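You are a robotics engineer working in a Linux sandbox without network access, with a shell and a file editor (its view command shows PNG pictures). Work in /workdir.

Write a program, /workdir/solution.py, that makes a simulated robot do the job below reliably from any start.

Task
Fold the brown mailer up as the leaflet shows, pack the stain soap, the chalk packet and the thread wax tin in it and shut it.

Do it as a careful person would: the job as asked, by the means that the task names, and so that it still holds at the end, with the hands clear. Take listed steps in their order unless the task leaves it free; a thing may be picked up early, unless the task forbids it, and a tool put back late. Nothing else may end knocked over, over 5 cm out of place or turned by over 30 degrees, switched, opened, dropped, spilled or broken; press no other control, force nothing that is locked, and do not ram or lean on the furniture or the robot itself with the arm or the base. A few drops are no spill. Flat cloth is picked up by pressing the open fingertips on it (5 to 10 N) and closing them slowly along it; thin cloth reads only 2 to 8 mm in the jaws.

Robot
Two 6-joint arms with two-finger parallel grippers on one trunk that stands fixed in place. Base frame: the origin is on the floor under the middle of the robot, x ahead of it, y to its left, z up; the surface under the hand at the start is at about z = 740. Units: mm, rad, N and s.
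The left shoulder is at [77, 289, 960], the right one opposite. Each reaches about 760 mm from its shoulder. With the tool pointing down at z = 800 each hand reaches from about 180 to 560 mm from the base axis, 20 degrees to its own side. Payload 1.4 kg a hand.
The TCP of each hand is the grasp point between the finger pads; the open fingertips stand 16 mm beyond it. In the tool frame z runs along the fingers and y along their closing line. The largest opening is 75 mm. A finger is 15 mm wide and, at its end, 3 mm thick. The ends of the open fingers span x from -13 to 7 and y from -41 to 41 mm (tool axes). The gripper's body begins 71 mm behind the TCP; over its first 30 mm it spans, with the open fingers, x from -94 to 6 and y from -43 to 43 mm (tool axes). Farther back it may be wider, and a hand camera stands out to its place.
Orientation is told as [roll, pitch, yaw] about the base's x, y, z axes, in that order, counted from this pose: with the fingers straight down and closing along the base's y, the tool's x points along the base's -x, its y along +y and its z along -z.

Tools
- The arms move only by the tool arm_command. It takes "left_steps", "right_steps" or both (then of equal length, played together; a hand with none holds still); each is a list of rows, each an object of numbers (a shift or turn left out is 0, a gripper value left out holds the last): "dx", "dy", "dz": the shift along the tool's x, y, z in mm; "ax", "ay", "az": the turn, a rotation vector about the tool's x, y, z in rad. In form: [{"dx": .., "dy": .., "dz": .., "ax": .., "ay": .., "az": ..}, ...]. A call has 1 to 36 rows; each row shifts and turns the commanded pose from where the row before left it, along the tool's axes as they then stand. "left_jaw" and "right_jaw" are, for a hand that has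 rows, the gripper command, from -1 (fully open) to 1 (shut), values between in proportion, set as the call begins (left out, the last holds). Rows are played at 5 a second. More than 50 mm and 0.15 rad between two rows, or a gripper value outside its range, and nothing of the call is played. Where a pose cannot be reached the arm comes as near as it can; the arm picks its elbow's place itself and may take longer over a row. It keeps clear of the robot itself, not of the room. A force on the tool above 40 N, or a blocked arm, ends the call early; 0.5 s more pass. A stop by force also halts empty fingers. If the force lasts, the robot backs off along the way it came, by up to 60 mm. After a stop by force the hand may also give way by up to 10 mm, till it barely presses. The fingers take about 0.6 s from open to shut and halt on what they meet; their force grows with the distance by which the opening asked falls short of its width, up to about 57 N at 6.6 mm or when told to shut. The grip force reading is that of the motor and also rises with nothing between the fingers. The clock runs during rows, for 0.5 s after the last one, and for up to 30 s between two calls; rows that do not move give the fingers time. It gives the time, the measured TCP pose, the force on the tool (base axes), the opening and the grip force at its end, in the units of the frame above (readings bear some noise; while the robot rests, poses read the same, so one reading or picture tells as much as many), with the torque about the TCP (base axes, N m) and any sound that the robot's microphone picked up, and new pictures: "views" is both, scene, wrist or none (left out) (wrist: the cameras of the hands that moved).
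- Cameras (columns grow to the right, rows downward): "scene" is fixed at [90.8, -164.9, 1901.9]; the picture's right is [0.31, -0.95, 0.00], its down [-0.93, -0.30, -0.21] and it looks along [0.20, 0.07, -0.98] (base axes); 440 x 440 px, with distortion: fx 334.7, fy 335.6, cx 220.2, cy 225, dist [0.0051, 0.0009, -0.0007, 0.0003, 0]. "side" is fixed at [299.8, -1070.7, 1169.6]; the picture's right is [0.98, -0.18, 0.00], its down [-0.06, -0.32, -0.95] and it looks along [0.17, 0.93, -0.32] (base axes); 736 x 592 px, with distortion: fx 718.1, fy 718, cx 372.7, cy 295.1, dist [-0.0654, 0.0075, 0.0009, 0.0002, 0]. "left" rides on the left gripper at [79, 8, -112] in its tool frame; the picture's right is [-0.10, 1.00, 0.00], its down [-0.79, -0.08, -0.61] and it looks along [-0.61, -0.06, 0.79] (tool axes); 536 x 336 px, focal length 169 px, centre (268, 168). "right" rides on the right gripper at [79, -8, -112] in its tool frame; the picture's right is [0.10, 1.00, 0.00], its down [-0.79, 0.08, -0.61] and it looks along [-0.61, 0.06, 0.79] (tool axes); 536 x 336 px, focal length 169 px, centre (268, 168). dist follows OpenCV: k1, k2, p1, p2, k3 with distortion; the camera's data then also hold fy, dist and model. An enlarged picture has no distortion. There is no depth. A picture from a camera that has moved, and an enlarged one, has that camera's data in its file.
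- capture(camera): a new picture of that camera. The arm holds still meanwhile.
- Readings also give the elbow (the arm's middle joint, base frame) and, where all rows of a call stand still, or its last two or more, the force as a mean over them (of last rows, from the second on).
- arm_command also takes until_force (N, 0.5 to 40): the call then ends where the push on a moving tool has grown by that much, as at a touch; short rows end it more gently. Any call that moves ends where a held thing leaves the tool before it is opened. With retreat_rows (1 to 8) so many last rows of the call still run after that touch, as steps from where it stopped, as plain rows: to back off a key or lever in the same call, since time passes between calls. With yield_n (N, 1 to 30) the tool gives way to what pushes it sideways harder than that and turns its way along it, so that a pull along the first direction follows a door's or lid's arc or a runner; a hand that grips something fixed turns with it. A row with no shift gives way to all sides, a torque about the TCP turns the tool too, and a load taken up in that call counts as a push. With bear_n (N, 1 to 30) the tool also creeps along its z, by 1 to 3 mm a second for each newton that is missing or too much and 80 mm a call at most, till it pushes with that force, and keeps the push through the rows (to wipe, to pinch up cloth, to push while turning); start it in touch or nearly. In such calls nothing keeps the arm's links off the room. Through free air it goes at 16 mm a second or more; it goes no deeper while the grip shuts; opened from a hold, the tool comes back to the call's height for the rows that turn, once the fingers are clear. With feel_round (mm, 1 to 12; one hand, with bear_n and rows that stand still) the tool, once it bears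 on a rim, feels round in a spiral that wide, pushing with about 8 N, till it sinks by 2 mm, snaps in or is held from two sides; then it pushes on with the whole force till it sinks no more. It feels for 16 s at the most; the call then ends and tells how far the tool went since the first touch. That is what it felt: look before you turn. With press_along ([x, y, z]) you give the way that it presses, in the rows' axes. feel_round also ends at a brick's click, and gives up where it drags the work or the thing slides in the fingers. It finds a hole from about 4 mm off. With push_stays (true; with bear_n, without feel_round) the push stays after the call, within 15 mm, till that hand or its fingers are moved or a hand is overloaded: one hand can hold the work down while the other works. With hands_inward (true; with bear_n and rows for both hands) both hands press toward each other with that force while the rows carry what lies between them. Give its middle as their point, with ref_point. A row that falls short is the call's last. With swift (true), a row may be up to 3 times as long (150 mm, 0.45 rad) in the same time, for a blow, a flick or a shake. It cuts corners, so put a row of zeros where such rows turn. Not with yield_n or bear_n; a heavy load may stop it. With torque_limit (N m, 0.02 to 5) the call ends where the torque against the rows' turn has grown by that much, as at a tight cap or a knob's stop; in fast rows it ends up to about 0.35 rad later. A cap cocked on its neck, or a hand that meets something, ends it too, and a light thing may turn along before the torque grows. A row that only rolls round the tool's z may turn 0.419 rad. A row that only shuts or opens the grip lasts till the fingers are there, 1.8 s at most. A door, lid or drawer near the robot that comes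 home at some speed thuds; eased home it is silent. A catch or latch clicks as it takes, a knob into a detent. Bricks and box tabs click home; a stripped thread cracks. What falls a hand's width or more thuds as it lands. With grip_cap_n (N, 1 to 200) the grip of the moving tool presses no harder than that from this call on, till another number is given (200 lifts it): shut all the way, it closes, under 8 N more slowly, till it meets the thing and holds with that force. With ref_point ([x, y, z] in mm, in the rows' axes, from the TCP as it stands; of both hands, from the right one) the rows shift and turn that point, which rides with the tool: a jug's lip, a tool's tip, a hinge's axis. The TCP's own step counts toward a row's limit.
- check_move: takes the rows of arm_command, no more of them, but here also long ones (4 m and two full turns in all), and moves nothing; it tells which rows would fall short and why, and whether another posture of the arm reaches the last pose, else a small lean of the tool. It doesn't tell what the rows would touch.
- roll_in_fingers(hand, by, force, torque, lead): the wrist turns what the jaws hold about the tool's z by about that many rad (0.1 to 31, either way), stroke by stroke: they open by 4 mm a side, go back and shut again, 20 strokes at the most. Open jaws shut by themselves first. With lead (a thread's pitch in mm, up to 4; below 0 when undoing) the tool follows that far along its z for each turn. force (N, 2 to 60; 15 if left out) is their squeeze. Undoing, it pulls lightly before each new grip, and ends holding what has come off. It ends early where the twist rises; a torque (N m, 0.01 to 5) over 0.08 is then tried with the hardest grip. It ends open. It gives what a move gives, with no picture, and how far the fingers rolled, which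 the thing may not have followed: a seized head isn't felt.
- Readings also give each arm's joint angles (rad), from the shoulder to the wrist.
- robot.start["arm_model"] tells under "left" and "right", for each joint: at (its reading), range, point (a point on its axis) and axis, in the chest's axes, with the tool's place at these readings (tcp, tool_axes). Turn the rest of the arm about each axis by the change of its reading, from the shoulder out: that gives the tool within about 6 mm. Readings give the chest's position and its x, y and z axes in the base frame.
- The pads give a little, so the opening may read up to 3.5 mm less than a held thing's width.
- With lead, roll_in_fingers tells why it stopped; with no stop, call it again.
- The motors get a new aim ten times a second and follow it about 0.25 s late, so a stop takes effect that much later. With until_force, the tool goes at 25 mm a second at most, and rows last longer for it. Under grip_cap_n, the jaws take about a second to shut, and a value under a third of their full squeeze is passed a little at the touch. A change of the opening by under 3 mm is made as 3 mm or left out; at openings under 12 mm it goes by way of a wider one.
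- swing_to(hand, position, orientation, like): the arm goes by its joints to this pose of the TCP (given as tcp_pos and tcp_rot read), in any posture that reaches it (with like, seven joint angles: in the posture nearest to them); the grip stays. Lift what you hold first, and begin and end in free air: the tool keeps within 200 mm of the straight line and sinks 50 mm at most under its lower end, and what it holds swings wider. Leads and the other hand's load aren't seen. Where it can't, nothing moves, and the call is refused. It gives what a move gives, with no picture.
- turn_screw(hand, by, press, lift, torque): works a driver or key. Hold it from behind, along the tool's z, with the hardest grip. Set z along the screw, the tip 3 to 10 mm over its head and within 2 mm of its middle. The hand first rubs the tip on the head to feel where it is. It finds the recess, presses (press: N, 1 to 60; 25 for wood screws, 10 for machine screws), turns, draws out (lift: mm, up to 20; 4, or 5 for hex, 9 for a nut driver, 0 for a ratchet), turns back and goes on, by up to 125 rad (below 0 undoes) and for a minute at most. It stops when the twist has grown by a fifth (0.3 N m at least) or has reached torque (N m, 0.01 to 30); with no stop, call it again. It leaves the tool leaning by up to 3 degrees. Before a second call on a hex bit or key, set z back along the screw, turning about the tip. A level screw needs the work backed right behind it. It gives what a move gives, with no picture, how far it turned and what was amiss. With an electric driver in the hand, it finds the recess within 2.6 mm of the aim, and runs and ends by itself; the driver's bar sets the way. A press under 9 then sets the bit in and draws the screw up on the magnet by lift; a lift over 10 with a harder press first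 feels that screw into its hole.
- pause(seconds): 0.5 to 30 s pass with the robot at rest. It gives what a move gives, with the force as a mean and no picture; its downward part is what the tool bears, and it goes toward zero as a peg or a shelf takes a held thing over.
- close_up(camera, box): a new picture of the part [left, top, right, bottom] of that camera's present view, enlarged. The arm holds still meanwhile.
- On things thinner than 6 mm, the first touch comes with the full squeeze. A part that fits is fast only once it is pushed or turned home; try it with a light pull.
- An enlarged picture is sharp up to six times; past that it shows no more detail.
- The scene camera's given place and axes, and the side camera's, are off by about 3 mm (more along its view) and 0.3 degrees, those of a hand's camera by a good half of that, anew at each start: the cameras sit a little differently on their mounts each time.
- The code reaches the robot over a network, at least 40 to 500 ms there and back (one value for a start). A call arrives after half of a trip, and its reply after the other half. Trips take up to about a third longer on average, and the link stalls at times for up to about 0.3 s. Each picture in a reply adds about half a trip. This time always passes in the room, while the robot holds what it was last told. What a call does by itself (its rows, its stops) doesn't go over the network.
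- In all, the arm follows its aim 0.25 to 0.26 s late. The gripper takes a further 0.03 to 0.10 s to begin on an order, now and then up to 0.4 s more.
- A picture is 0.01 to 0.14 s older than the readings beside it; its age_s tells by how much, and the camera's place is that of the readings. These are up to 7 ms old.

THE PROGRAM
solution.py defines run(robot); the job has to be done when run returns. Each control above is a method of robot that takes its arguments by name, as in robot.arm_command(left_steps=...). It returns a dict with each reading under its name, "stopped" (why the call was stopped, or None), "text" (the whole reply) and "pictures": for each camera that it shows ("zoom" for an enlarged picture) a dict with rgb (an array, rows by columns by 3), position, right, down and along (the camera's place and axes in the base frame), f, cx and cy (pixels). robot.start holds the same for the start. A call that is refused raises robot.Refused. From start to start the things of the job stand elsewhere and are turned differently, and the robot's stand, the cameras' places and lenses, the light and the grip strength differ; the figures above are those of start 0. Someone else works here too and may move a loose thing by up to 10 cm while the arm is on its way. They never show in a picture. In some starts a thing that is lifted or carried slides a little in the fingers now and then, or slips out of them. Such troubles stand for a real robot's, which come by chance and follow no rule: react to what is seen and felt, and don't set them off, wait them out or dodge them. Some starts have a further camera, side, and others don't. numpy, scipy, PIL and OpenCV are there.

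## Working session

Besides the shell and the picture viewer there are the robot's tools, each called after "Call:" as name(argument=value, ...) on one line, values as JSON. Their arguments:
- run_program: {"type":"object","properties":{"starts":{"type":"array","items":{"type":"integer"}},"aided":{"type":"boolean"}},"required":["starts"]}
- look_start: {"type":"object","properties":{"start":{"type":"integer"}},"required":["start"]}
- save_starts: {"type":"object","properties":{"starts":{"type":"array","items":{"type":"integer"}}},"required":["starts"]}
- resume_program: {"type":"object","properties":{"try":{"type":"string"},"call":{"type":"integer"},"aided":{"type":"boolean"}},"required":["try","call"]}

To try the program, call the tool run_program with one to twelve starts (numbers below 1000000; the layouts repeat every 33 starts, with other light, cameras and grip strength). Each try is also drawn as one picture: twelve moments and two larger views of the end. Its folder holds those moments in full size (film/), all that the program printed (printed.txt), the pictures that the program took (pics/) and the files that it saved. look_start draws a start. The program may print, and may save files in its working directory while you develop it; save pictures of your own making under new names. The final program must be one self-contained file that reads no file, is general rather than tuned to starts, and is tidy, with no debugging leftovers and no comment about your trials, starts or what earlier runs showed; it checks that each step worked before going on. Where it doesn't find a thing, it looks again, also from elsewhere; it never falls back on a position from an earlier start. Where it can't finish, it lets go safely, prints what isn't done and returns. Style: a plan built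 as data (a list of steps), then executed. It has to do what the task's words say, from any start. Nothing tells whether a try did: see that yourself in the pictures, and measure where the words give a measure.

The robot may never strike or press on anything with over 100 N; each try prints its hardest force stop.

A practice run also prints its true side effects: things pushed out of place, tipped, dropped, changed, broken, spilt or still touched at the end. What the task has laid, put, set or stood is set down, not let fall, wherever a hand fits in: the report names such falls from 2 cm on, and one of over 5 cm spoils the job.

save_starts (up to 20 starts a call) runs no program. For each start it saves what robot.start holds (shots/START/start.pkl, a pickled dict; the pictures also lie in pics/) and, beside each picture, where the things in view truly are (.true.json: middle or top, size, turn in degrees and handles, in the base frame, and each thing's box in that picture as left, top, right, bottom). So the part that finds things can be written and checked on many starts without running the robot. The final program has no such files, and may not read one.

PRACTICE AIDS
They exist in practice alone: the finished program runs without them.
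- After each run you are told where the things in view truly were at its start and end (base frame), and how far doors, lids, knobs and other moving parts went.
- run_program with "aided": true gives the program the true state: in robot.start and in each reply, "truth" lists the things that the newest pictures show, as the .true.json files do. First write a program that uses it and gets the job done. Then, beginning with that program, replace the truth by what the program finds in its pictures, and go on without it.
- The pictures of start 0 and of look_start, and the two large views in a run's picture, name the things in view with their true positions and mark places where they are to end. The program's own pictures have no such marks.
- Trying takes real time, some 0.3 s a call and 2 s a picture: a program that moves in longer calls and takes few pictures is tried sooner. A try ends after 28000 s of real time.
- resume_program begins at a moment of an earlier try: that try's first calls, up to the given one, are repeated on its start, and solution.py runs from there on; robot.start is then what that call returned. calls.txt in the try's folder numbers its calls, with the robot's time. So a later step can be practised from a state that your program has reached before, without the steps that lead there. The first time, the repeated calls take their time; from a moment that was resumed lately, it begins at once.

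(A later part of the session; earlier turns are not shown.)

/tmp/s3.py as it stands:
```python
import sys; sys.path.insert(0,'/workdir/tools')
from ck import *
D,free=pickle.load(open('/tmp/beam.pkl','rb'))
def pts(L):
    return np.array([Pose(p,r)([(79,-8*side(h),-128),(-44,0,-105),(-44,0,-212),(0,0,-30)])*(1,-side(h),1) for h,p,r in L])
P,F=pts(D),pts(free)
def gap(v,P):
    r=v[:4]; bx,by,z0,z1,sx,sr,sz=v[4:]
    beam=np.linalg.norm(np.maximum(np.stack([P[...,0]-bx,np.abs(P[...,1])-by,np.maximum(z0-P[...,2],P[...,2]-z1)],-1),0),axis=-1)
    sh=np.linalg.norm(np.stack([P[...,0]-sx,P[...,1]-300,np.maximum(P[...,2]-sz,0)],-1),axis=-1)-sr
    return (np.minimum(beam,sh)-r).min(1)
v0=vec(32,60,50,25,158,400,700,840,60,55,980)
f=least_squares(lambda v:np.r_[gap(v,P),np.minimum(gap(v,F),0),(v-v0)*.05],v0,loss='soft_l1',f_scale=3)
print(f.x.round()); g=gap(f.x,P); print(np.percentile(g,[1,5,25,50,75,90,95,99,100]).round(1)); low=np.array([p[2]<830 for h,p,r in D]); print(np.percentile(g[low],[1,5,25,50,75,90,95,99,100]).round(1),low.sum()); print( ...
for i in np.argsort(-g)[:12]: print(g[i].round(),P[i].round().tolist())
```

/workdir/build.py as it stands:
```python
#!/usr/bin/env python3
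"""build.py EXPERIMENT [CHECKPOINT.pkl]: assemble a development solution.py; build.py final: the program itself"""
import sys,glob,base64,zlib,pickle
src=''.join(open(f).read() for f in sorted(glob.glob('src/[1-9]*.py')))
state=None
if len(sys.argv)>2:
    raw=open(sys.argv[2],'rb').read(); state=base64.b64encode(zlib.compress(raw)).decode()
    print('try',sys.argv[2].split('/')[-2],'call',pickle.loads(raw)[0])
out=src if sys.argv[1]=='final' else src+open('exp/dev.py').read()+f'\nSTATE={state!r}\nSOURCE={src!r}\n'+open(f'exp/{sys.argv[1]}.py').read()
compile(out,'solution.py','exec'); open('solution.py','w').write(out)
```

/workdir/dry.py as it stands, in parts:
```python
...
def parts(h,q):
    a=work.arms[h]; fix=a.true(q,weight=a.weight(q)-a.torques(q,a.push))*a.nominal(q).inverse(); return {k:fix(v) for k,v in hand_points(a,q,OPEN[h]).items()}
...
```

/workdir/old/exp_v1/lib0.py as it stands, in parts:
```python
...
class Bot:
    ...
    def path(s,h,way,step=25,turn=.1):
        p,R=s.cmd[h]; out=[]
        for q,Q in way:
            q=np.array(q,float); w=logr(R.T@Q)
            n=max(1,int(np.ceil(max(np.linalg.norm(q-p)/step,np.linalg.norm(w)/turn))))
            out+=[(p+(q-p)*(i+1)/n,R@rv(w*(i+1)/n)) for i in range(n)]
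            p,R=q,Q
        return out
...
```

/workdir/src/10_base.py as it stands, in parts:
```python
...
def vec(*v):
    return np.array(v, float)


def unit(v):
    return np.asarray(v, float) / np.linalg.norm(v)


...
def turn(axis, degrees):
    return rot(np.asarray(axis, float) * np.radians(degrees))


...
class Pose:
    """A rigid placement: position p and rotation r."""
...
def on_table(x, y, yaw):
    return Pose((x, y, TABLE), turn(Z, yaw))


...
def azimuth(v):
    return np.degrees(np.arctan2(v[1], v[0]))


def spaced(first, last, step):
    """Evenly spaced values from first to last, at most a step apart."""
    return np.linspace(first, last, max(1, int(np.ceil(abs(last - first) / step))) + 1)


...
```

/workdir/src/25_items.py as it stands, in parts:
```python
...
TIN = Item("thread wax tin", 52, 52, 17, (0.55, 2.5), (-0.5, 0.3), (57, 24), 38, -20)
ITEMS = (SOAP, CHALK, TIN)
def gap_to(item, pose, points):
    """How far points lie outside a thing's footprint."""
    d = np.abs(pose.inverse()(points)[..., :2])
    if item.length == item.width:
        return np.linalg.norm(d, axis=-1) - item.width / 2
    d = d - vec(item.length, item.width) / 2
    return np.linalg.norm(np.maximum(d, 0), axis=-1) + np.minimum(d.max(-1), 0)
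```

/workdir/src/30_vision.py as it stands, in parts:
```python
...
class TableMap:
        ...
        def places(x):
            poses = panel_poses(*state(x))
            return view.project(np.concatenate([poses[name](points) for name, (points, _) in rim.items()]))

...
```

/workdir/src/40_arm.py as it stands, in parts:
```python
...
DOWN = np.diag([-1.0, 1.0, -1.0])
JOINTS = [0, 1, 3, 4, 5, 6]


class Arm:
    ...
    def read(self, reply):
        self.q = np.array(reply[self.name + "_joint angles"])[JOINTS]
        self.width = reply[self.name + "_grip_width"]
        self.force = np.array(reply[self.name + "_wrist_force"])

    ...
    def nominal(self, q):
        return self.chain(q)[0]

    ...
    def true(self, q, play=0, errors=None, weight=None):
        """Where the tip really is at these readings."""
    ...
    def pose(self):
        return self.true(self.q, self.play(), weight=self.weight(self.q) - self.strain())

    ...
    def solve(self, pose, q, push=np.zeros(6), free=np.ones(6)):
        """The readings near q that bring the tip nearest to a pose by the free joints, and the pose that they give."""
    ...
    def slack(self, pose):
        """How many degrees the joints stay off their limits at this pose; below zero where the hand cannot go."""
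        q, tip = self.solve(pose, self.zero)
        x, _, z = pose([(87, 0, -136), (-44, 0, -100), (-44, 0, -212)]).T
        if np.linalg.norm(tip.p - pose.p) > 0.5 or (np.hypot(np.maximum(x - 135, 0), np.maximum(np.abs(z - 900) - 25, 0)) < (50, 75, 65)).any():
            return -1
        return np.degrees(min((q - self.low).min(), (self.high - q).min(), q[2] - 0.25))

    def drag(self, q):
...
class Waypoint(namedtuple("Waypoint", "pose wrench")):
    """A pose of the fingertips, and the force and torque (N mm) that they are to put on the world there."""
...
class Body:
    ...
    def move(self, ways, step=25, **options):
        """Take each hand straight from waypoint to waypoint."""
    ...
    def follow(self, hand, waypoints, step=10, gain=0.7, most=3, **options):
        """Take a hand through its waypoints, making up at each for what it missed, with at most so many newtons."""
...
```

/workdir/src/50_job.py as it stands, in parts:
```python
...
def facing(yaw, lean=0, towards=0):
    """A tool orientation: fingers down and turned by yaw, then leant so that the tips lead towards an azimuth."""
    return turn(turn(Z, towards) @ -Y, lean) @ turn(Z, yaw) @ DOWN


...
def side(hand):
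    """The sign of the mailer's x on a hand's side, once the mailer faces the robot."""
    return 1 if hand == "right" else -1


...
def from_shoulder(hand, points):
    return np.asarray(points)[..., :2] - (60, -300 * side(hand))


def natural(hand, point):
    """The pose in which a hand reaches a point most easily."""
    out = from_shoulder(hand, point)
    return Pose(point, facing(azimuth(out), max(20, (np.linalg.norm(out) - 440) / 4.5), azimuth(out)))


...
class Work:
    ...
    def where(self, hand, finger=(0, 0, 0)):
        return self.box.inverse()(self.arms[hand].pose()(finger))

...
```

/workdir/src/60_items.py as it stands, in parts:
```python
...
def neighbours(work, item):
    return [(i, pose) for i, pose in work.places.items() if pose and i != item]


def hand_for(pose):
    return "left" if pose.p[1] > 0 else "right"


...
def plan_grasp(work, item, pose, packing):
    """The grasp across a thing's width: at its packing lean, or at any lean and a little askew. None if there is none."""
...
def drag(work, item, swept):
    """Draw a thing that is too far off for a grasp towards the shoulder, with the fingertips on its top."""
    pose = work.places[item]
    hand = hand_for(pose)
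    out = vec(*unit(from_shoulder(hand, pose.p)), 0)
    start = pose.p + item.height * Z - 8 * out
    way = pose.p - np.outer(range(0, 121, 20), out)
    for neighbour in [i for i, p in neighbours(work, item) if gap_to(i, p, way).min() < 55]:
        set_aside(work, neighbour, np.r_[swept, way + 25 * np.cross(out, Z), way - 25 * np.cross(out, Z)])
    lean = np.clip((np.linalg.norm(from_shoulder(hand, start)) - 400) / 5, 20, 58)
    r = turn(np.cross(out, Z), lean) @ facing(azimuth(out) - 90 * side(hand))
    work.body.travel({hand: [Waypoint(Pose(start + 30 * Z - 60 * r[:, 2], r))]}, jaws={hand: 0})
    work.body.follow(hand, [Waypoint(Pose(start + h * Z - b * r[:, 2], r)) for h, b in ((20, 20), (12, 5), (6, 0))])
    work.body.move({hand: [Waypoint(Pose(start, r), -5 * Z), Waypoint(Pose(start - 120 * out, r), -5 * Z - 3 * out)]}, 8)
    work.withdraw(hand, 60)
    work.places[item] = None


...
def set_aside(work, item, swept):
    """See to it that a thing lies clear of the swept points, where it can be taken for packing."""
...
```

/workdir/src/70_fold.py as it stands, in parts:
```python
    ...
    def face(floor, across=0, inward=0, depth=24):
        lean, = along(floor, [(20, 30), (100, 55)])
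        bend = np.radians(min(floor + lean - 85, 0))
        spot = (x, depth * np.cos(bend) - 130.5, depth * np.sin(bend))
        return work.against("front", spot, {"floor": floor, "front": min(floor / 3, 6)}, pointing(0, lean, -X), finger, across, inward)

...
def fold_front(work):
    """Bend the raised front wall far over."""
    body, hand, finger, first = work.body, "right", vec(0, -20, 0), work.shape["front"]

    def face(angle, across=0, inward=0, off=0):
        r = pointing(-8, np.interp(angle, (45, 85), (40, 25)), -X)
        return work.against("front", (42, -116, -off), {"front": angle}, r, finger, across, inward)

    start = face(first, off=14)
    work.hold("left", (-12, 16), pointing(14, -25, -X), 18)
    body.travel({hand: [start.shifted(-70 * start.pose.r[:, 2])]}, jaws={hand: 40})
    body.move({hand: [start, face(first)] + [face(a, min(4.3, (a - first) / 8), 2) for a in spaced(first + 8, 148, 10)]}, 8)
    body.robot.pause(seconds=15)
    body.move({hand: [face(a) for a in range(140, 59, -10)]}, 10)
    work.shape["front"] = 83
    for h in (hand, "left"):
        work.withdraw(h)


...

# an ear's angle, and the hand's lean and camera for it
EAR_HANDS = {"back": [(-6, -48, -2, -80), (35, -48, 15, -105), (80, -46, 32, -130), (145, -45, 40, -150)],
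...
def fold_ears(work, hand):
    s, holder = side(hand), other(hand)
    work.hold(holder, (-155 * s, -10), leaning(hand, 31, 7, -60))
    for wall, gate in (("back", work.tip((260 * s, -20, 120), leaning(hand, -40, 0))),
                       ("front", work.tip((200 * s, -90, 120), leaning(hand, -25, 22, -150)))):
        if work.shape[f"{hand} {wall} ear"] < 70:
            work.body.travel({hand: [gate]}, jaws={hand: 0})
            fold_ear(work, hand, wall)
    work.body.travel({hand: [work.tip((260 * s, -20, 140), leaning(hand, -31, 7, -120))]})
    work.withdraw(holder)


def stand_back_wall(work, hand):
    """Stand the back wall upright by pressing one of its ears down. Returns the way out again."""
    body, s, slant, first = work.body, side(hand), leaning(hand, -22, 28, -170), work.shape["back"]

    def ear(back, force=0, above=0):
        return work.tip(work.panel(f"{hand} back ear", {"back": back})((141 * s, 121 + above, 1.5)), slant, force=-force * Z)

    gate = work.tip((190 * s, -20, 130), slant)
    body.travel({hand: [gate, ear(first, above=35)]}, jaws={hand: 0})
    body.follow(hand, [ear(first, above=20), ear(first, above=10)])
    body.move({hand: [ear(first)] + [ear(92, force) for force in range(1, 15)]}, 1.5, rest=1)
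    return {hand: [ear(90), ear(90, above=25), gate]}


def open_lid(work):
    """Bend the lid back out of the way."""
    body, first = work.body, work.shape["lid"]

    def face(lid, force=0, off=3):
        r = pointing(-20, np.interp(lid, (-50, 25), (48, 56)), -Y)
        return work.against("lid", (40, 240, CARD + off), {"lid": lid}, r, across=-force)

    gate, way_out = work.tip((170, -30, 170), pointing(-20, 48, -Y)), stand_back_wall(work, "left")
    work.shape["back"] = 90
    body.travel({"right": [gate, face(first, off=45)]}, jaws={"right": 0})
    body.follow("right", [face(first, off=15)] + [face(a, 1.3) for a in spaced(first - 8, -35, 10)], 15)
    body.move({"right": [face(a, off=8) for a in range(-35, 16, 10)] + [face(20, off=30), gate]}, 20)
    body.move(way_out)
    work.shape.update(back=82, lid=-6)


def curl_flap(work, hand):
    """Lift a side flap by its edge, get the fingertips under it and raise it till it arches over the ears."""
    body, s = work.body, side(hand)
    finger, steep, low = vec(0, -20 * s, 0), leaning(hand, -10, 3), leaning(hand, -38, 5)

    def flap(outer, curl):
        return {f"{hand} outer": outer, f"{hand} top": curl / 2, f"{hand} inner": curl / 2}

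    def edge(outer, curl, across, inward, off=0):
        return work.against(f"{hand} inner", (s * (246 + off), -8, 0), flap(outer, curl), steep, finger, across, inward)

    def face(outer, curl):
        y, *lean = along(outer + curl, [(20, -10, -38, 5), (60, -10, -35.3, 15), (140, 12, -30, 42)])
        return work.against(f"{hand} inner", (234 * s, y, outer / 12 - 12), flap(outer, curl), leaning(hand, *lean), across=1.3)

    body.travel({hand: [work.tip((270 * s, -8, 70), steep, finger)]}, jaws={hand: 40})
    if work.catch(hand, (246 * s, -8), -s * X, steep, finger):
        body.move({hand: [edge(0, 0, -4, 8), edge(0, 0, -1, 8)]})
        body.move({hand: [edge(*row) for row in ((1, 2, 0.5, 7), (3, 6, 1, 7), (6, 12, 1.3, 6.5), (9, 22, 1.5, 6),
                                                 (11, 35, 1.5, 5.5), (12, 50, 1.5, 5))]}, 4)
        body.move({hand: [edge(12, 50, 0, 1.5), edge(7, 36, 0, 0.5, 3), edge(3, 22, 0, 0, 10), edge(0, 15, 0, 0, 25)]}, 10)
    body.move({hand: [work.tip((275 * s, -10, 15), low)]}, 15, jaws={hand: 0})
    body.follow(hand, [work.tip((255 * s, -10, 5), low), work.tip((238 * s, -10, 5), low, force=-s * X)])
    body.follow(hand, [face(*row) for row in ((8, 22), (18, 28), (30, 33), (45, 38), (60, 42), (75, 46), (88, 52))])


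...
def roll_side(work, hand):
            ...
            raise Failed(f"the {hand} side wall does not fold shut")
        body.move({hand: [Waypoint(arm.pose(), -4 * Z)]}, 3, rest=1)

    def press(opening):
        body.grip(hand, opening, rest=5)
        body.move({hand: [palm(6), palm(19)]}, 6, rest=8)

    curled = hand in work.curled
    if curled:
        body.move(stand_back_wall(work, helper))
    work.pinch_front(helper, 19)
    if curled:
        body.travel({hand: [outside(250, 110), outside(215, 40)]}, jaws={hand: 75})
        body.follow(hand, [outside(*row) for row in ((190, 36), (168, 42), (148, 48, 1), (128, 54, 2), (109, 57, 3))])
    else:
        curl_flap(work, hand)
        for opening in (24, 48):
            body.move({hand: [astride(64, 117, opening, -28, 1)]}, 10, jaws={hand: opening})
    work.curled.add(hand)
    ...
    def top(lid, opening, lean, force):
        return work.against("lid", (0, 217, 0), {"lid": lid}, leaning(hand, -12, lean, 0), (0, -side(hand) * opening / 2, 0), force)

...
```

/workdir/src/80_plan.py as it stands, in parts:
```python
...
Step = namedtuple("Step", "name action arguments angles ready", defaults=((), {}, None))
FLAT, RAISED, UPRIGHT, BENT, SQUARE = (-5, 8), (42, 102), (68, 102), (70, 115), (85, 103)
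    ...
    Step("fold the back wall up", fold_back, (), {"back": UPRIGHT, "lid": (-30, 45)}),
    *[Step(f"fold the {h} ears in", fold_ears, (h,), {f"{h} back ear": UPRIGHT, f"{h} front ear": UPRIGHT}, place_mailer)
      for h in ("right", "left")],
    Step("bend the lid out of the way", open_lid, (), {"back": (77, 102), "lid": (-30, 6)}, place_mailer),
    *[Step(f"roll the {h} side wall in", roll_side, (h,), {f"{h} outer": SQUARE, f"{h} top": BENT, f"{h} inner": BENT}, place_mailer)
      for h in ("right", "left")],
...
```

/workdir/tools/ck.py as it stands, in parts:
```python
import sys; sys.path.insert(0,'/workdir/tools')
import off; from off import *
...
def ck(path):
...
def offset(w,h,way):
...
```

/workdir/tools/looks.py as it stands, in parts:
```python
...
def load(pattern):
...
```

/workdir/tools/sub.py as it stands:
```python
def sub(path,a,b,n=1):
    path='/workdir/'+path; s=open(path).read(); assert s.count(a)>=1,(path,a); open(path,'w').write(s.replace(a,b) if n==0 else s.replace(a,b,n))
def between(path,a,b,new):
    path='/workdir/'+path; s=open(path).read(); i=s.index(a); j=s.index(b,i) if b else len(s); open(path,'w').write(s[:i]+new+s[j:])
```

```bash
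cd /workdir && python3 - <<'E'
import json,glob
for s in range(20):
    T={}
    for f in glob.glob(f'shots/{s}/pics/*.true.json')+glob.glob(f'shots/{s}/*.true.json'):
        d=json.load(open(f)); d=d if isinstance(d,list) else d.get('things',d)
        for t in d: T[t['name']]=t
    print(s,*[f"{n.split()[-1]}({T[n]['centre'][0]:.0f},{T[n]['centre'][1]:.0f},y{T[n]['yaw']:.0f})" for n in ('brown mailer','stain soap','chalk packet','thread wax tin') if n in T])
E
cat > /tmp/s4.py <<'E'
exec(open('/tmp/s3.py').read().split('def gap')[0])
low=np.array([p[2]<800 for h,p,r in D]); P=P[low]
o=np.argsort(P[:,0,1])
for i in o:
    if P[i,0,1]>330 or P[i,0,0]>196: print(P[i].round().astype(int).tolist())
E
python3 /tmp/s4.py | head -90
```

```text
0 mailer(279,-58,y-91) soap(239,310,y39) packet(567,89,y-180) tin(414,-346,y39)
1 mailer(360,-90,y161) soap(240,327,y-109) packet(497,311,y46) tin(214,-458,y87)
2 mailer(409,-183,y52) soap(437,227,y172) packet(579,302,y102) tin(587,-401,y-72)
3 mailer(394,-89,y-73) soap(460,206,y148) packet(447,302,y-146) tin(330,-350,y95)
4 mailer(373,-85,y43) soap(427,324,y34) packet(478,156,y-163) tin(558,-440,y34)
5 mailer(363,83,y-95) soap(247,310,y161) packet(417,389,y-141) tin(329,-319,y-90)
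6 mailer(452,-28,y-61) soap(403,330,y48) packet(502,390,y120) tin(458,-347,y-39)
7 mailer(486,77,y-136) soap(474,332,y1) packet(742,310,y130) tin(441,-304,y-101)
8 mailer(464,85,y-173) soap(312,346,y93) packet(407,336,y89) tin(413,-359,y96)
9 mailer(463,-65,y36) soap(492,253,y1) packet(386,314,y-15) tin(598,-419,y142)
10 mailer(356,-152,y-81) soap(274,190,y-127) packet(461,257,y-2) tin(445,-458,y-133)
11 mailer(386,27,y-90) soap(674,365,y-121) packet(663,255,y104) tin(617,-275,y-91)
12 mailer(311,-117,y-88) soap(429,141,y67) packet(594,304,y-32) tin(523,-338,y-7)
13 mailer(575,57,y74) soap(492,430,y-114) packet(411,336,y73) tin(502,-341,y-134)
14 mailer(464,-52,y4) soap(251,278,y-108) packet(346,364,y-63) tin(315,-324,y17)
15 mailer(542,-129,y70) soap(411,228,y-74) packet(438,368,y98) tin(419,-490,y159)
16 mailer(400,20,y-94) soap(265,259,y139) packet(455,340,y-10) tin(433,-374,y-42)
17 mailer(551,210,y65) soap(641,537,y-88) packet(556,517,y42) tin(687,-256,y53)
18 mailer(351,-47,y-65) soap(490,276,y51) packet(321,420,y-106) tin(267,-390,y-175)
19 mailer(335,25,y-99) soap(568,381,y24) packet(430,423,y159) tin(271,-393,y34)
[[286, 108, 803], [242, 5, 860], [263, 66, 945], [239, -6, 774]]
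[[207, 111, 846], [247, -8, 848], [271, 23, 948], [212, 10, 771]]
[[269, 112, 912], [234, 3, 862], [213, -15, 966], [259, 57, 799]]
[[285, 124, 801], [244, 18, 854], [264, 77, 941], [240, 11, 767]]
[[248, 142, 825], [231, 22, 857], [234, 67, 954], [232, 30, 770]]
[[259, 148, 870], [230, 27, 883], [235, 58, 986], [233, 47, 799]]
[[239, 164, 933], [228, 50, 881], [228, 24, 985], [230, 111, 819]]
[[223, 165, 886], [234, 46, 849], [236, 33, 955], [225, 97, 780]]
[[245, 173, 888], [223, 51, 903], [227, 83, 1005], [225, 70, 819]]
[[198, 185, 876], [237, 67, 856], [228, 67, 963], [227, 108, 780]]
[[204, 191, 924], [239, 74, 891], [242, 67, 998], [222, 121, 820]]
[[269, 202, 910], [235, 90, 865], [230, 70, 970], [248, 146, 799]]
[[254, 206, 886], [233, 94, 835], [230, 69, 939], [240, 154, 772]]
[[234, 209, 808], [247, 91, 850], [290, 146, 931], [207, 90, 773]]
[[249, 213, 874], [230, 91, 857], [224, 97, 964], [238, 130, 780]]
[[204, 220, 884], [245, 106, 851], [248, 98, 958], [225, 152, 780]]
[[213, 235, 836], [230, 356, 864], [227, 314, 962], [229, 345, 778]]
[[223, 245, 854], [231, 120, 854], [228, 140, 959], [227, 149, 772]]
[[252, 267, 903], [223, 145, 901], [226, 162, 1006], [229, 175, 820]]
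[[243, 268, 842], [226, 158, 900], [231, 224, 984], [225, 146, 814]]
[[259, 268, 835], [235, 149, 864], [241, 192, 962], [236, 158, 777]]
[[240, 285, 884], [224, 162, 904], [227, 198, 1005], [225, 178, 818]]
[[257, 286, 877], [231, 166, 902], [257, 202, 1000], [218, 182, 817]]
[[242, 292, 866], [234, 413, 900], [268, 369, 991], [213, 405, 816]]
[[255, 297, 852], [229, 179, 884], [235, 224, 981], [230, 186, 797]]
[[186, 330, 836], [255, 228, 857], [233, 257, 957], [245, 240, 771]]
[[192, 334, 812], [300, 295, 862], [243, 311, 950], [306, 294, 775]]
[[189, 334, 830], [258, 232, 852], [211, 245, 948], [268, 256, 770]]
[[117, 339, 893], [231, 335, 842], [257, 336, 945], [171, 333, 779]]
[[191, 348, 903], [247, 240, 872], [251, 234, 978], [222, 282, 800]]
[[191, 351, 856], [239, 235, 862], [228, 258, 966], [228, 258, 779]]
[[131, 353, 881], [241, 407, 853], [245, 409, 960], [200, 383, 780]]
[[187, 356, 796], [253, 447, 853], [219, 391, 938], [259, 456, 767]]
[[183, 359, 805], [234, 464, 849], [247, 400, 933], [208, 476, 767]]
[[195, 360, 818], [172, 481, 845], [135, 433, 933], [212, 475, 768]]
[[138, 363, 866], [190, 477, 860], [185, 464, 966], [178, 446, 780]]
[[190, 363, 810], [280, 289, 855], [234, 322, 946], [282, 288, 768]]
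[[154, 366, 877], [240, 274, 882], [222, 291, 986], [221, 292, 799]]
[[106, 367, 892], [229, 376, 874], [224, 397, 978], [190, 354, 799]]
[[223, 369, 807], [229, 256, 861], [221, 319, 947], [230, 247, 774]]
[[186, 370, 851], [240, 262, 884], [217, 302, 980], [237, 268, 797]]
[[187, 372, 833], [249, 469, 881], [229, 413, 970], [246, 476, 795]]
[[189, 374, 835], [267, 299, 898], [213, 343, 979], [279, 289, 813]]
[[192, 377, 846], [288, 456, 864], [263, 432, 965], [276, 444, 778]]
[[106, 383, 887], [201, 463, 903], [177, 440, 1005], [188, 450, 818]]
[[167, 384, 871], [246, 289, 848], [246, 289, 955], [215, 321, 773]]
[[191, 385, 842], [304, 334, 864], [269, 348, 964], [291, 340, 778]]
[[189, 385, 832], [274, 296, 857], [244, 324, 956], [265, 305, 771]]
[[107, 393, 903], [222, 430, 872], [229, 433, 978], [176, 412, 800]]
[[126, 394, 889], [222, 313, 889], [174, 287, 981], [223, 361, 816]]
[[80, 395, 923], [125, 507, 887], [108, 525, 991], [124, 452, 819]]
[[82, 408, 899], [189, 469, 875], [190, 470, 982], [152, 445, 800]]
[[190, 408, 849], [315, 402, 863], [283, 401, 966], [295, 401, 779]]
[[97, 410, 869], [221, 391, 859], [210, 392, 965], [185, 394, 780]]
[[106, 412, 919], [226, 385, 894], [227, 383, 1001], [182, 393, 820]]
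[[191, 416, 826], [296, 478, 857], [259, 453, 954], [289, 473, 770]]
[[186, 418, 846], [248, 525, 864], [233, 494, 965], [240, 509, 778]]
[[136, 444, 911], [242, 397, 864], [262, 389, 969], [187, 417, 799]]
[[143, 458, 807], [232, 384, 855], [185, 418, 945], [236, 382, 768]]
[[91, 465, 857], [216, 454, 850], [204, 475, 954], [180, 438, 772]]
[[99, 466, 865], [216, 425, 882], [179, 418, 982], [203, 442, 798]]
[[87, 468, 789], [196, 456, 851], [126, 459, 933], [211, 456, 766]]
[[73, 469, 806], [185, 474, 861], [122, 466, 946], [195, 475, 774]]
[[90, 477, 846], [213, 458, 856], [186, 460, 959], [190, 460, 772]]
[[111, 484, 816], [218, 432, 856], [169, 452, 950], [216, 433, 769]]
[[77, 485, 834], [200, 481, 857], [161, 480, 957], [186, 481, 771]]
[[101, 514, 865], [222, 481, 860], [206, 484, 966], [190, 487, 780]]
[[119, 519, 911], [231, 484, 865], [250, 479, 970], [175, 497, 799]]
[[132, 536, 833], [235, 475, 872], [216, 538, 957], [211, 446, 794]]
```

```bash
cd /workdir && python3 - <<'E'
import sys; sys.path.insert(0,'tools')
from sub import sub
sub('src/40_arm.py','''        """How many degrees the joints stay off their limits at this pose; below zero where the hand cannot go."""
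        q, tip = self.solve(pose, self.zero)
        x, _, z = pose([(87, 0, -136), (-44, 0, -100), (-44, 0, -212)]).T
        if np.linalg.norm(tip.p - pose.p) > 0.5 or (np.hypot(np.maximum(x - 135, 0), np.maximum(np.abs(z - 900) - 25, 0)) < (50, 75, 65)).any():
            return -1
        return np.degrees(min((q - self.low).min(), (self.high - q).min(), q[2] - 0.25))
''','''        """How many degrees the joints stay off their limits at this pose, or how many mm the hand stays off the robot's beam."""
        q, tip = self.solve(pose, self.zero)
        if np.linalg.norm(tip.p - pose.p) > 0.5:
            return -1
        camera, palm, wrist = parts = self.nominal(q)([(79, 0, -128), (-44, 0, -105), (-44, 0, -212)])
        gaps = np.linalg.norm(np.maximum(np.c_[parts[:, 0], np.abs(parts[:, 1]), parts[:, 2]] - BEAM, 0), axis=1) - (34, 72, 66)
        return min(gaps.min(), np.degrees(min((q - self.low).min(), (self.high - q).min(), q[2] - 0.25)))
''')
sub('src/40_arm.py','''camera, palm, wrist = parts = ''','parts = ')
sub('src/40_arm.py','''JOINTS = [0, 1, 3, 4, 5, 6]
''','''JOINTS = [0, 1, 3, 4, 5, 6]
BEAM = (158, 420, 838)  # the upper front corner of the beam that carries the arms
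''')
E
cat > /tmp/s5.py <<'E'
exec(open('/tmp/s3.py').read().split('def gap')[0])
def gap(v,P):
    b=np.linalg.norm(np.maximum(np.stack([P[...,0],np.abs(P[...,1]),P[...,2]],-1)-v[3:6],0),axis=-1)-np.r_[v[:3],20]
    sh=np.linalg.norm(np.stack([P[...,0]-60,P[...,1]-300,np.maximum(P[...,2]-980,0)],-1),axis=-1)-np.r_[v[6:9],80]
    return np.minimum(b,sh).min(1)
low=np.array([p[2]<830 for h,p,r in D]); P=P[low]; F=F[[p[2]<830 for h,p,r in free]]
v0=vec(34,72,66,158,420,838,90,150,150)
print(np.percentile(gap(v0,P),[1,5,25,50,75,90,95,99,100]).round(1))
def res(v):
    g=gap(v,P); return np.r_[np.where(g>0,3*g,g),np.minimum(gap(v,F),0),(v-v0)*.05]
f=least_squares(res,v0,loss='soft_l1',f_scale=10); print(f.x.round()); g=gap(f.x,P)
print(np.percentile(g,[1,5,25,50,75,90,95,99,100]).round(1))
for i in np.argsort(-g)[:8]: print(g[i].round(),P[i].round().tolist())
E
python3 /tmp/s5.py
```

```text
[-25.9 -11.6  -2.    2.5  14.7  25.1  28.6  35.5  38.6]
[  1.  48.  53. 191. 440. 887.  86. 147. 109.]
[-23.7 -20.  -15.8  -3.   -0.8   1.1   3.9   9.6  15. ]
15.0 [[68.0, 461.0, 931.0], [191.0, 485.0, 931.0], [172.0, 480.0, 1036.0], [163.0, 477.0, 849.0]]
12.0 [[119.0, 519.0, 911.0], [231.0, 484.0, 865.0], [250.0, 479.0, 970.0], [175.0, 497.0, 799.0]]
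9.0 [[191.0, 348.0, 903.0], [247.0, 240.0, 872.0], [251.0, 234.0, 978.0], [222.0, 282.0, 800.0]]
7.0 [[204.0, 220.0, 884.0], [245.0, 106.0, 851.0], [248.0, 98.0, 958.0], [225.0, 152.0, 780.0]]
7.0 [[171.0, 216.0, 903.0], [245.0, 312.0, 871.0], [245.0, 322.0, 978.0], [221.0, 269.0, 800.0]]
6.0 [[149.0, 275.0, 941.0], [257.0, 216.0, 920.0], [237.0, 187.0, 1021.0], [233.0, 258.0, 848.0]]
6.0 [[285.0, 124.0, 801.0], [244.0, 18.0, 854.0], [264.0, 77.0, 941.0], [240.0, 11.0, 767.0]]
5.0 [[155.0, 243.0, 914.0], [244.0, 329.0, 897.0], [242.0, 324.0, 1004.0], [216.0, 301.0, 820.0]]
```

```bash
cd /workdir && python3 - <<'E'
import sys; sys.path.insert(0,'tools')
from sub import sub
sub('src/40_arm.py','''        parts = self.nominal(q)([(79, 0, -128), (-44, 0, -105), (-44, 0, -212)])
        gaps = np.linalg.norm(np.maximum(np.c_[parts[:, 0], np.abs(parts[:, 1]), parts[:, 2]] - BEAM, 0), axis=1) - (34, 72, 66)
        return min(gaps.min(), np.degrees(min((q - self.low).min(), (self.high - q).min(), q[2] - 0.25)))
''','''        beam = min(np.linalg.norm(np.maximum(np.abs(self.nominal(q)(part)) - corner, 0)) - radius for part, radius, corner in BULK)
        return min(beam, np.degrees(min((q - self.low).min(), (self.high - q).min(), q[2] - 0.25)))
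''')
sub('src/40_arm.py','''BEAM = (158, 420, 838)  # the upper front corner of the beam that carries the arms
''','''# a hand's camera, palm and wrist as balls, each with the upper front corner of the space round the robot's beam that it must not enter
BULK = [((79, 0, -128), 2, (190, 440, 885)), ((-44, 0, -105), 50, (190, 440, 950)), ((-44, 0, -212), 53, (190, 440, 885))]
''')
E
cat > /tmp/s6.py <<'E'
import sys; sys.path.insert(0,'/workdir/tools')
from ck import *
w=ck('runs/100_start1/ck_clear_table.pkl'); w.places={}
for item in ITEMS:
  print(item.name)
  for y in (190,260,330,400,460,520):
    row=[]
    for x in (200,215,230,245,260,280,300):
        n=sum(plan_grasp(w,item,on_table(x,y*s,yaw),False) is not None for yaw in range(0,180,30) for s in (1,-1)) if item is not TIN else 6*sum(plan_grasp(w,item,on_table(x,y*s,0),False) is not None for s in (1,-1))
        row.append(n)
    print(y,row)
E
time python3 /tmp/s6.py
```

```text
stain soap
190 [4, 4, 11, 12, 12, 12, 12]
260 [3, 3, 10, 12, 12, 12, 12]
330 [2, 2, 9, 12, 12, 12, 12]
400 [0, 1, 10, 12, 12, 12, 12]
460 [11, 12, 12, 12, 12, 12, 12]
520 [12, 12, 12, 12, 12, 12, 12]
chalk packet
190 [6, 6, 12, 12, 12, 12, 12]
260 [6, 6, 12, 12, 12, 12, 12]
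330 [4, 4, 12, 12, 12, 12, 12]
400 [0, 2, 12, 12, 12, 12, 12]
460 [12, 12, 12, 12, 12, 12, 12]
520 [12, 12, 12, 12, 12, 12, 12]
thread wax tin
190 [6, 6, 12, 12, 12, 12, 12]
260 [6, 6, 12, 12, 12, 12, 12]
330 [6, 6, 12, 12, 12, 12, 12]
400 [0, 6, 12, 12, 12, 12, 12]
460 [12, 12, 12, 12, 12, 12, 12]
520 [12, 12, 12, 12, 12, 12, 12]
real	3m4.753s
user	3m4.261s
sys	0m0.055s
```

```bash
cd /workdir && cp -r src old/src_103 && python3 - <<'E'
import sys,re; sys.path.insert(0,'tools')
from sub import sub
sub('src/50_job.py','''    """The pose in which a hand reaches a point most easily."""
    out = from_shoulder(hand, point)
    return Pose(point, facing(azimuth(out), max(20, (np.linalg.norm(out) - 440) / 4.5), azimuth(out)))
''','''    """The most upright pose in which a hand easily reaches a point."""
    out = from_shoulder(hand, point)
    return Pose(point, facing(azimuth(out), max(0, (np.linalg.norm(out) - 385) / 6.3), azimuth(out)))
''')
s=open('src/70_fold.py').read()
a=s.index('def open_lid'); b=s.index('def curl_flap'); s=s[:a]+s[b:]; open('src/70_fold.py','w').write(s)
sub('src/70_fold.py','''    if curled:
        body.move(stand_back_wall(work, helper))
''','''    if not work.latched:
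        body.move(stand_back_wall(work, helper))
''')
sub('src/70_fold.py','''[ear(92, force) for force in range(1, 15)]}, 1.5, rest=1)
''','''[ear(92, force) for force in range(1, 15)]}, 1.5, rest=1)
    work.shape["back"] = 87
''')
sub('src/70_fold.py','''    body.move({hand: [start, face(first)] + [face(a, min(4.3, (a - first) / 8), 2) for a in spaced(first + 8, 148, 10)]}, 8)
''','''    body.follow(hand, [start, face(first, off=4)] + [face(a, min(4.3, (a - first) / 8), 1.5) for a in spaced(first + 8, 148, 10)], 8)
''')
sub('src/70_fold.py','''ear"] < 70:''','''ear"] < EAR_IN[0]:''')
sub('src/70_fold.py','''# an ear's angle, and''','''EAR_IN = (72, 102)
# an ear's angle, and''')
sub('src/80_plan.py','''    Step("bend the lid out of the way", open_lid, (), {"back": (77, 102), "lid": (-30, 6)}, place_mailer),
''','')
sub('src/80_plan.py','''{f"{h} back ear": UPRIGHT, f"{h} front ear": UPRIGHT}''','''{f"{h} back ear": EAR_IN, f"{h} front ear": EAR_IN}''')
sub('src/60_items.py','''    """Draw a thing that is too far off for a grasp towards the shoulder, with the fingertips on its top."""
    pose = work.places[item]
    hand = hand_for(pose)
    out = vec(*unit(from_shoulder(hand, pose.p)), 0)
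    start = pose.p + item.height * Z - 8 * out
    way = pose.p - np.outer(range(0, 121, 20), out)
    for neighbour in [i for i, p in neighbours(work, item) if gap_to(i, p, way).min() < 55]:
        set_aside(work, neighbour, np.r_[swept, way + 25 * np.cross(out, Z), way - 25 * np.cross(out, Z)])
    lean = np.clip((np.linalg.norm(from_shoulder(hand, start)) - 400) / 5, 20, 58)
    r = turn(np.cross(out, Z), lean) @ facing(azimuth(out) - 90 * side(hand))
''','''    """With the fingertips on its top, draw a thing that is too far off or too near for a grasp to where it can be taken."""
    pose = work.places[item]
    hand = hand_for(pose)
    out = from_shoulder(hand, pose.p)
    pull, r = X, facing(0, -14, 0)
    if np.linalg.norm(out) > 400:
        pull = -vec(*unit(out), 0)
        r = turn(np.cross(Z, pull), np.clip((np.linalg.norm(out) - 408) / 5, 20, 58)) @ facing(azimuth(out) - 90 * side(hand))
    start, way = pose.p + item.height * Z + 8 * pull, pose.p + np.outer(range(0, 121, 20), pull)
    for neighbour in [i for i, p in neighbours(work, item) if gap_to(i, p, way).min() < 55]:
        set_aside(work, neighbour, np.r_[swept, way + 25 * np.cross(pull, Z), way - 25 * np.cross(pull, Z)])
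''')
sub('src/60_items.py','''Waypoint(Pose(start - 120 * out, r), -5 * Z - 3 * out)''','''Waypoint(Pose(start + 120 * pull, r), 3 * pull - 5 * Z)''')
E
python3 -c "
import numpy as np
o=np.array([1.,0,0]);Z=np.array([0,0,1.]);print(np.cross(o,Z),np.cross(Z,-o))"
python3 build.py all
```

```text
[ 0. -1.  0.] [ 0. -1.  0.]
```

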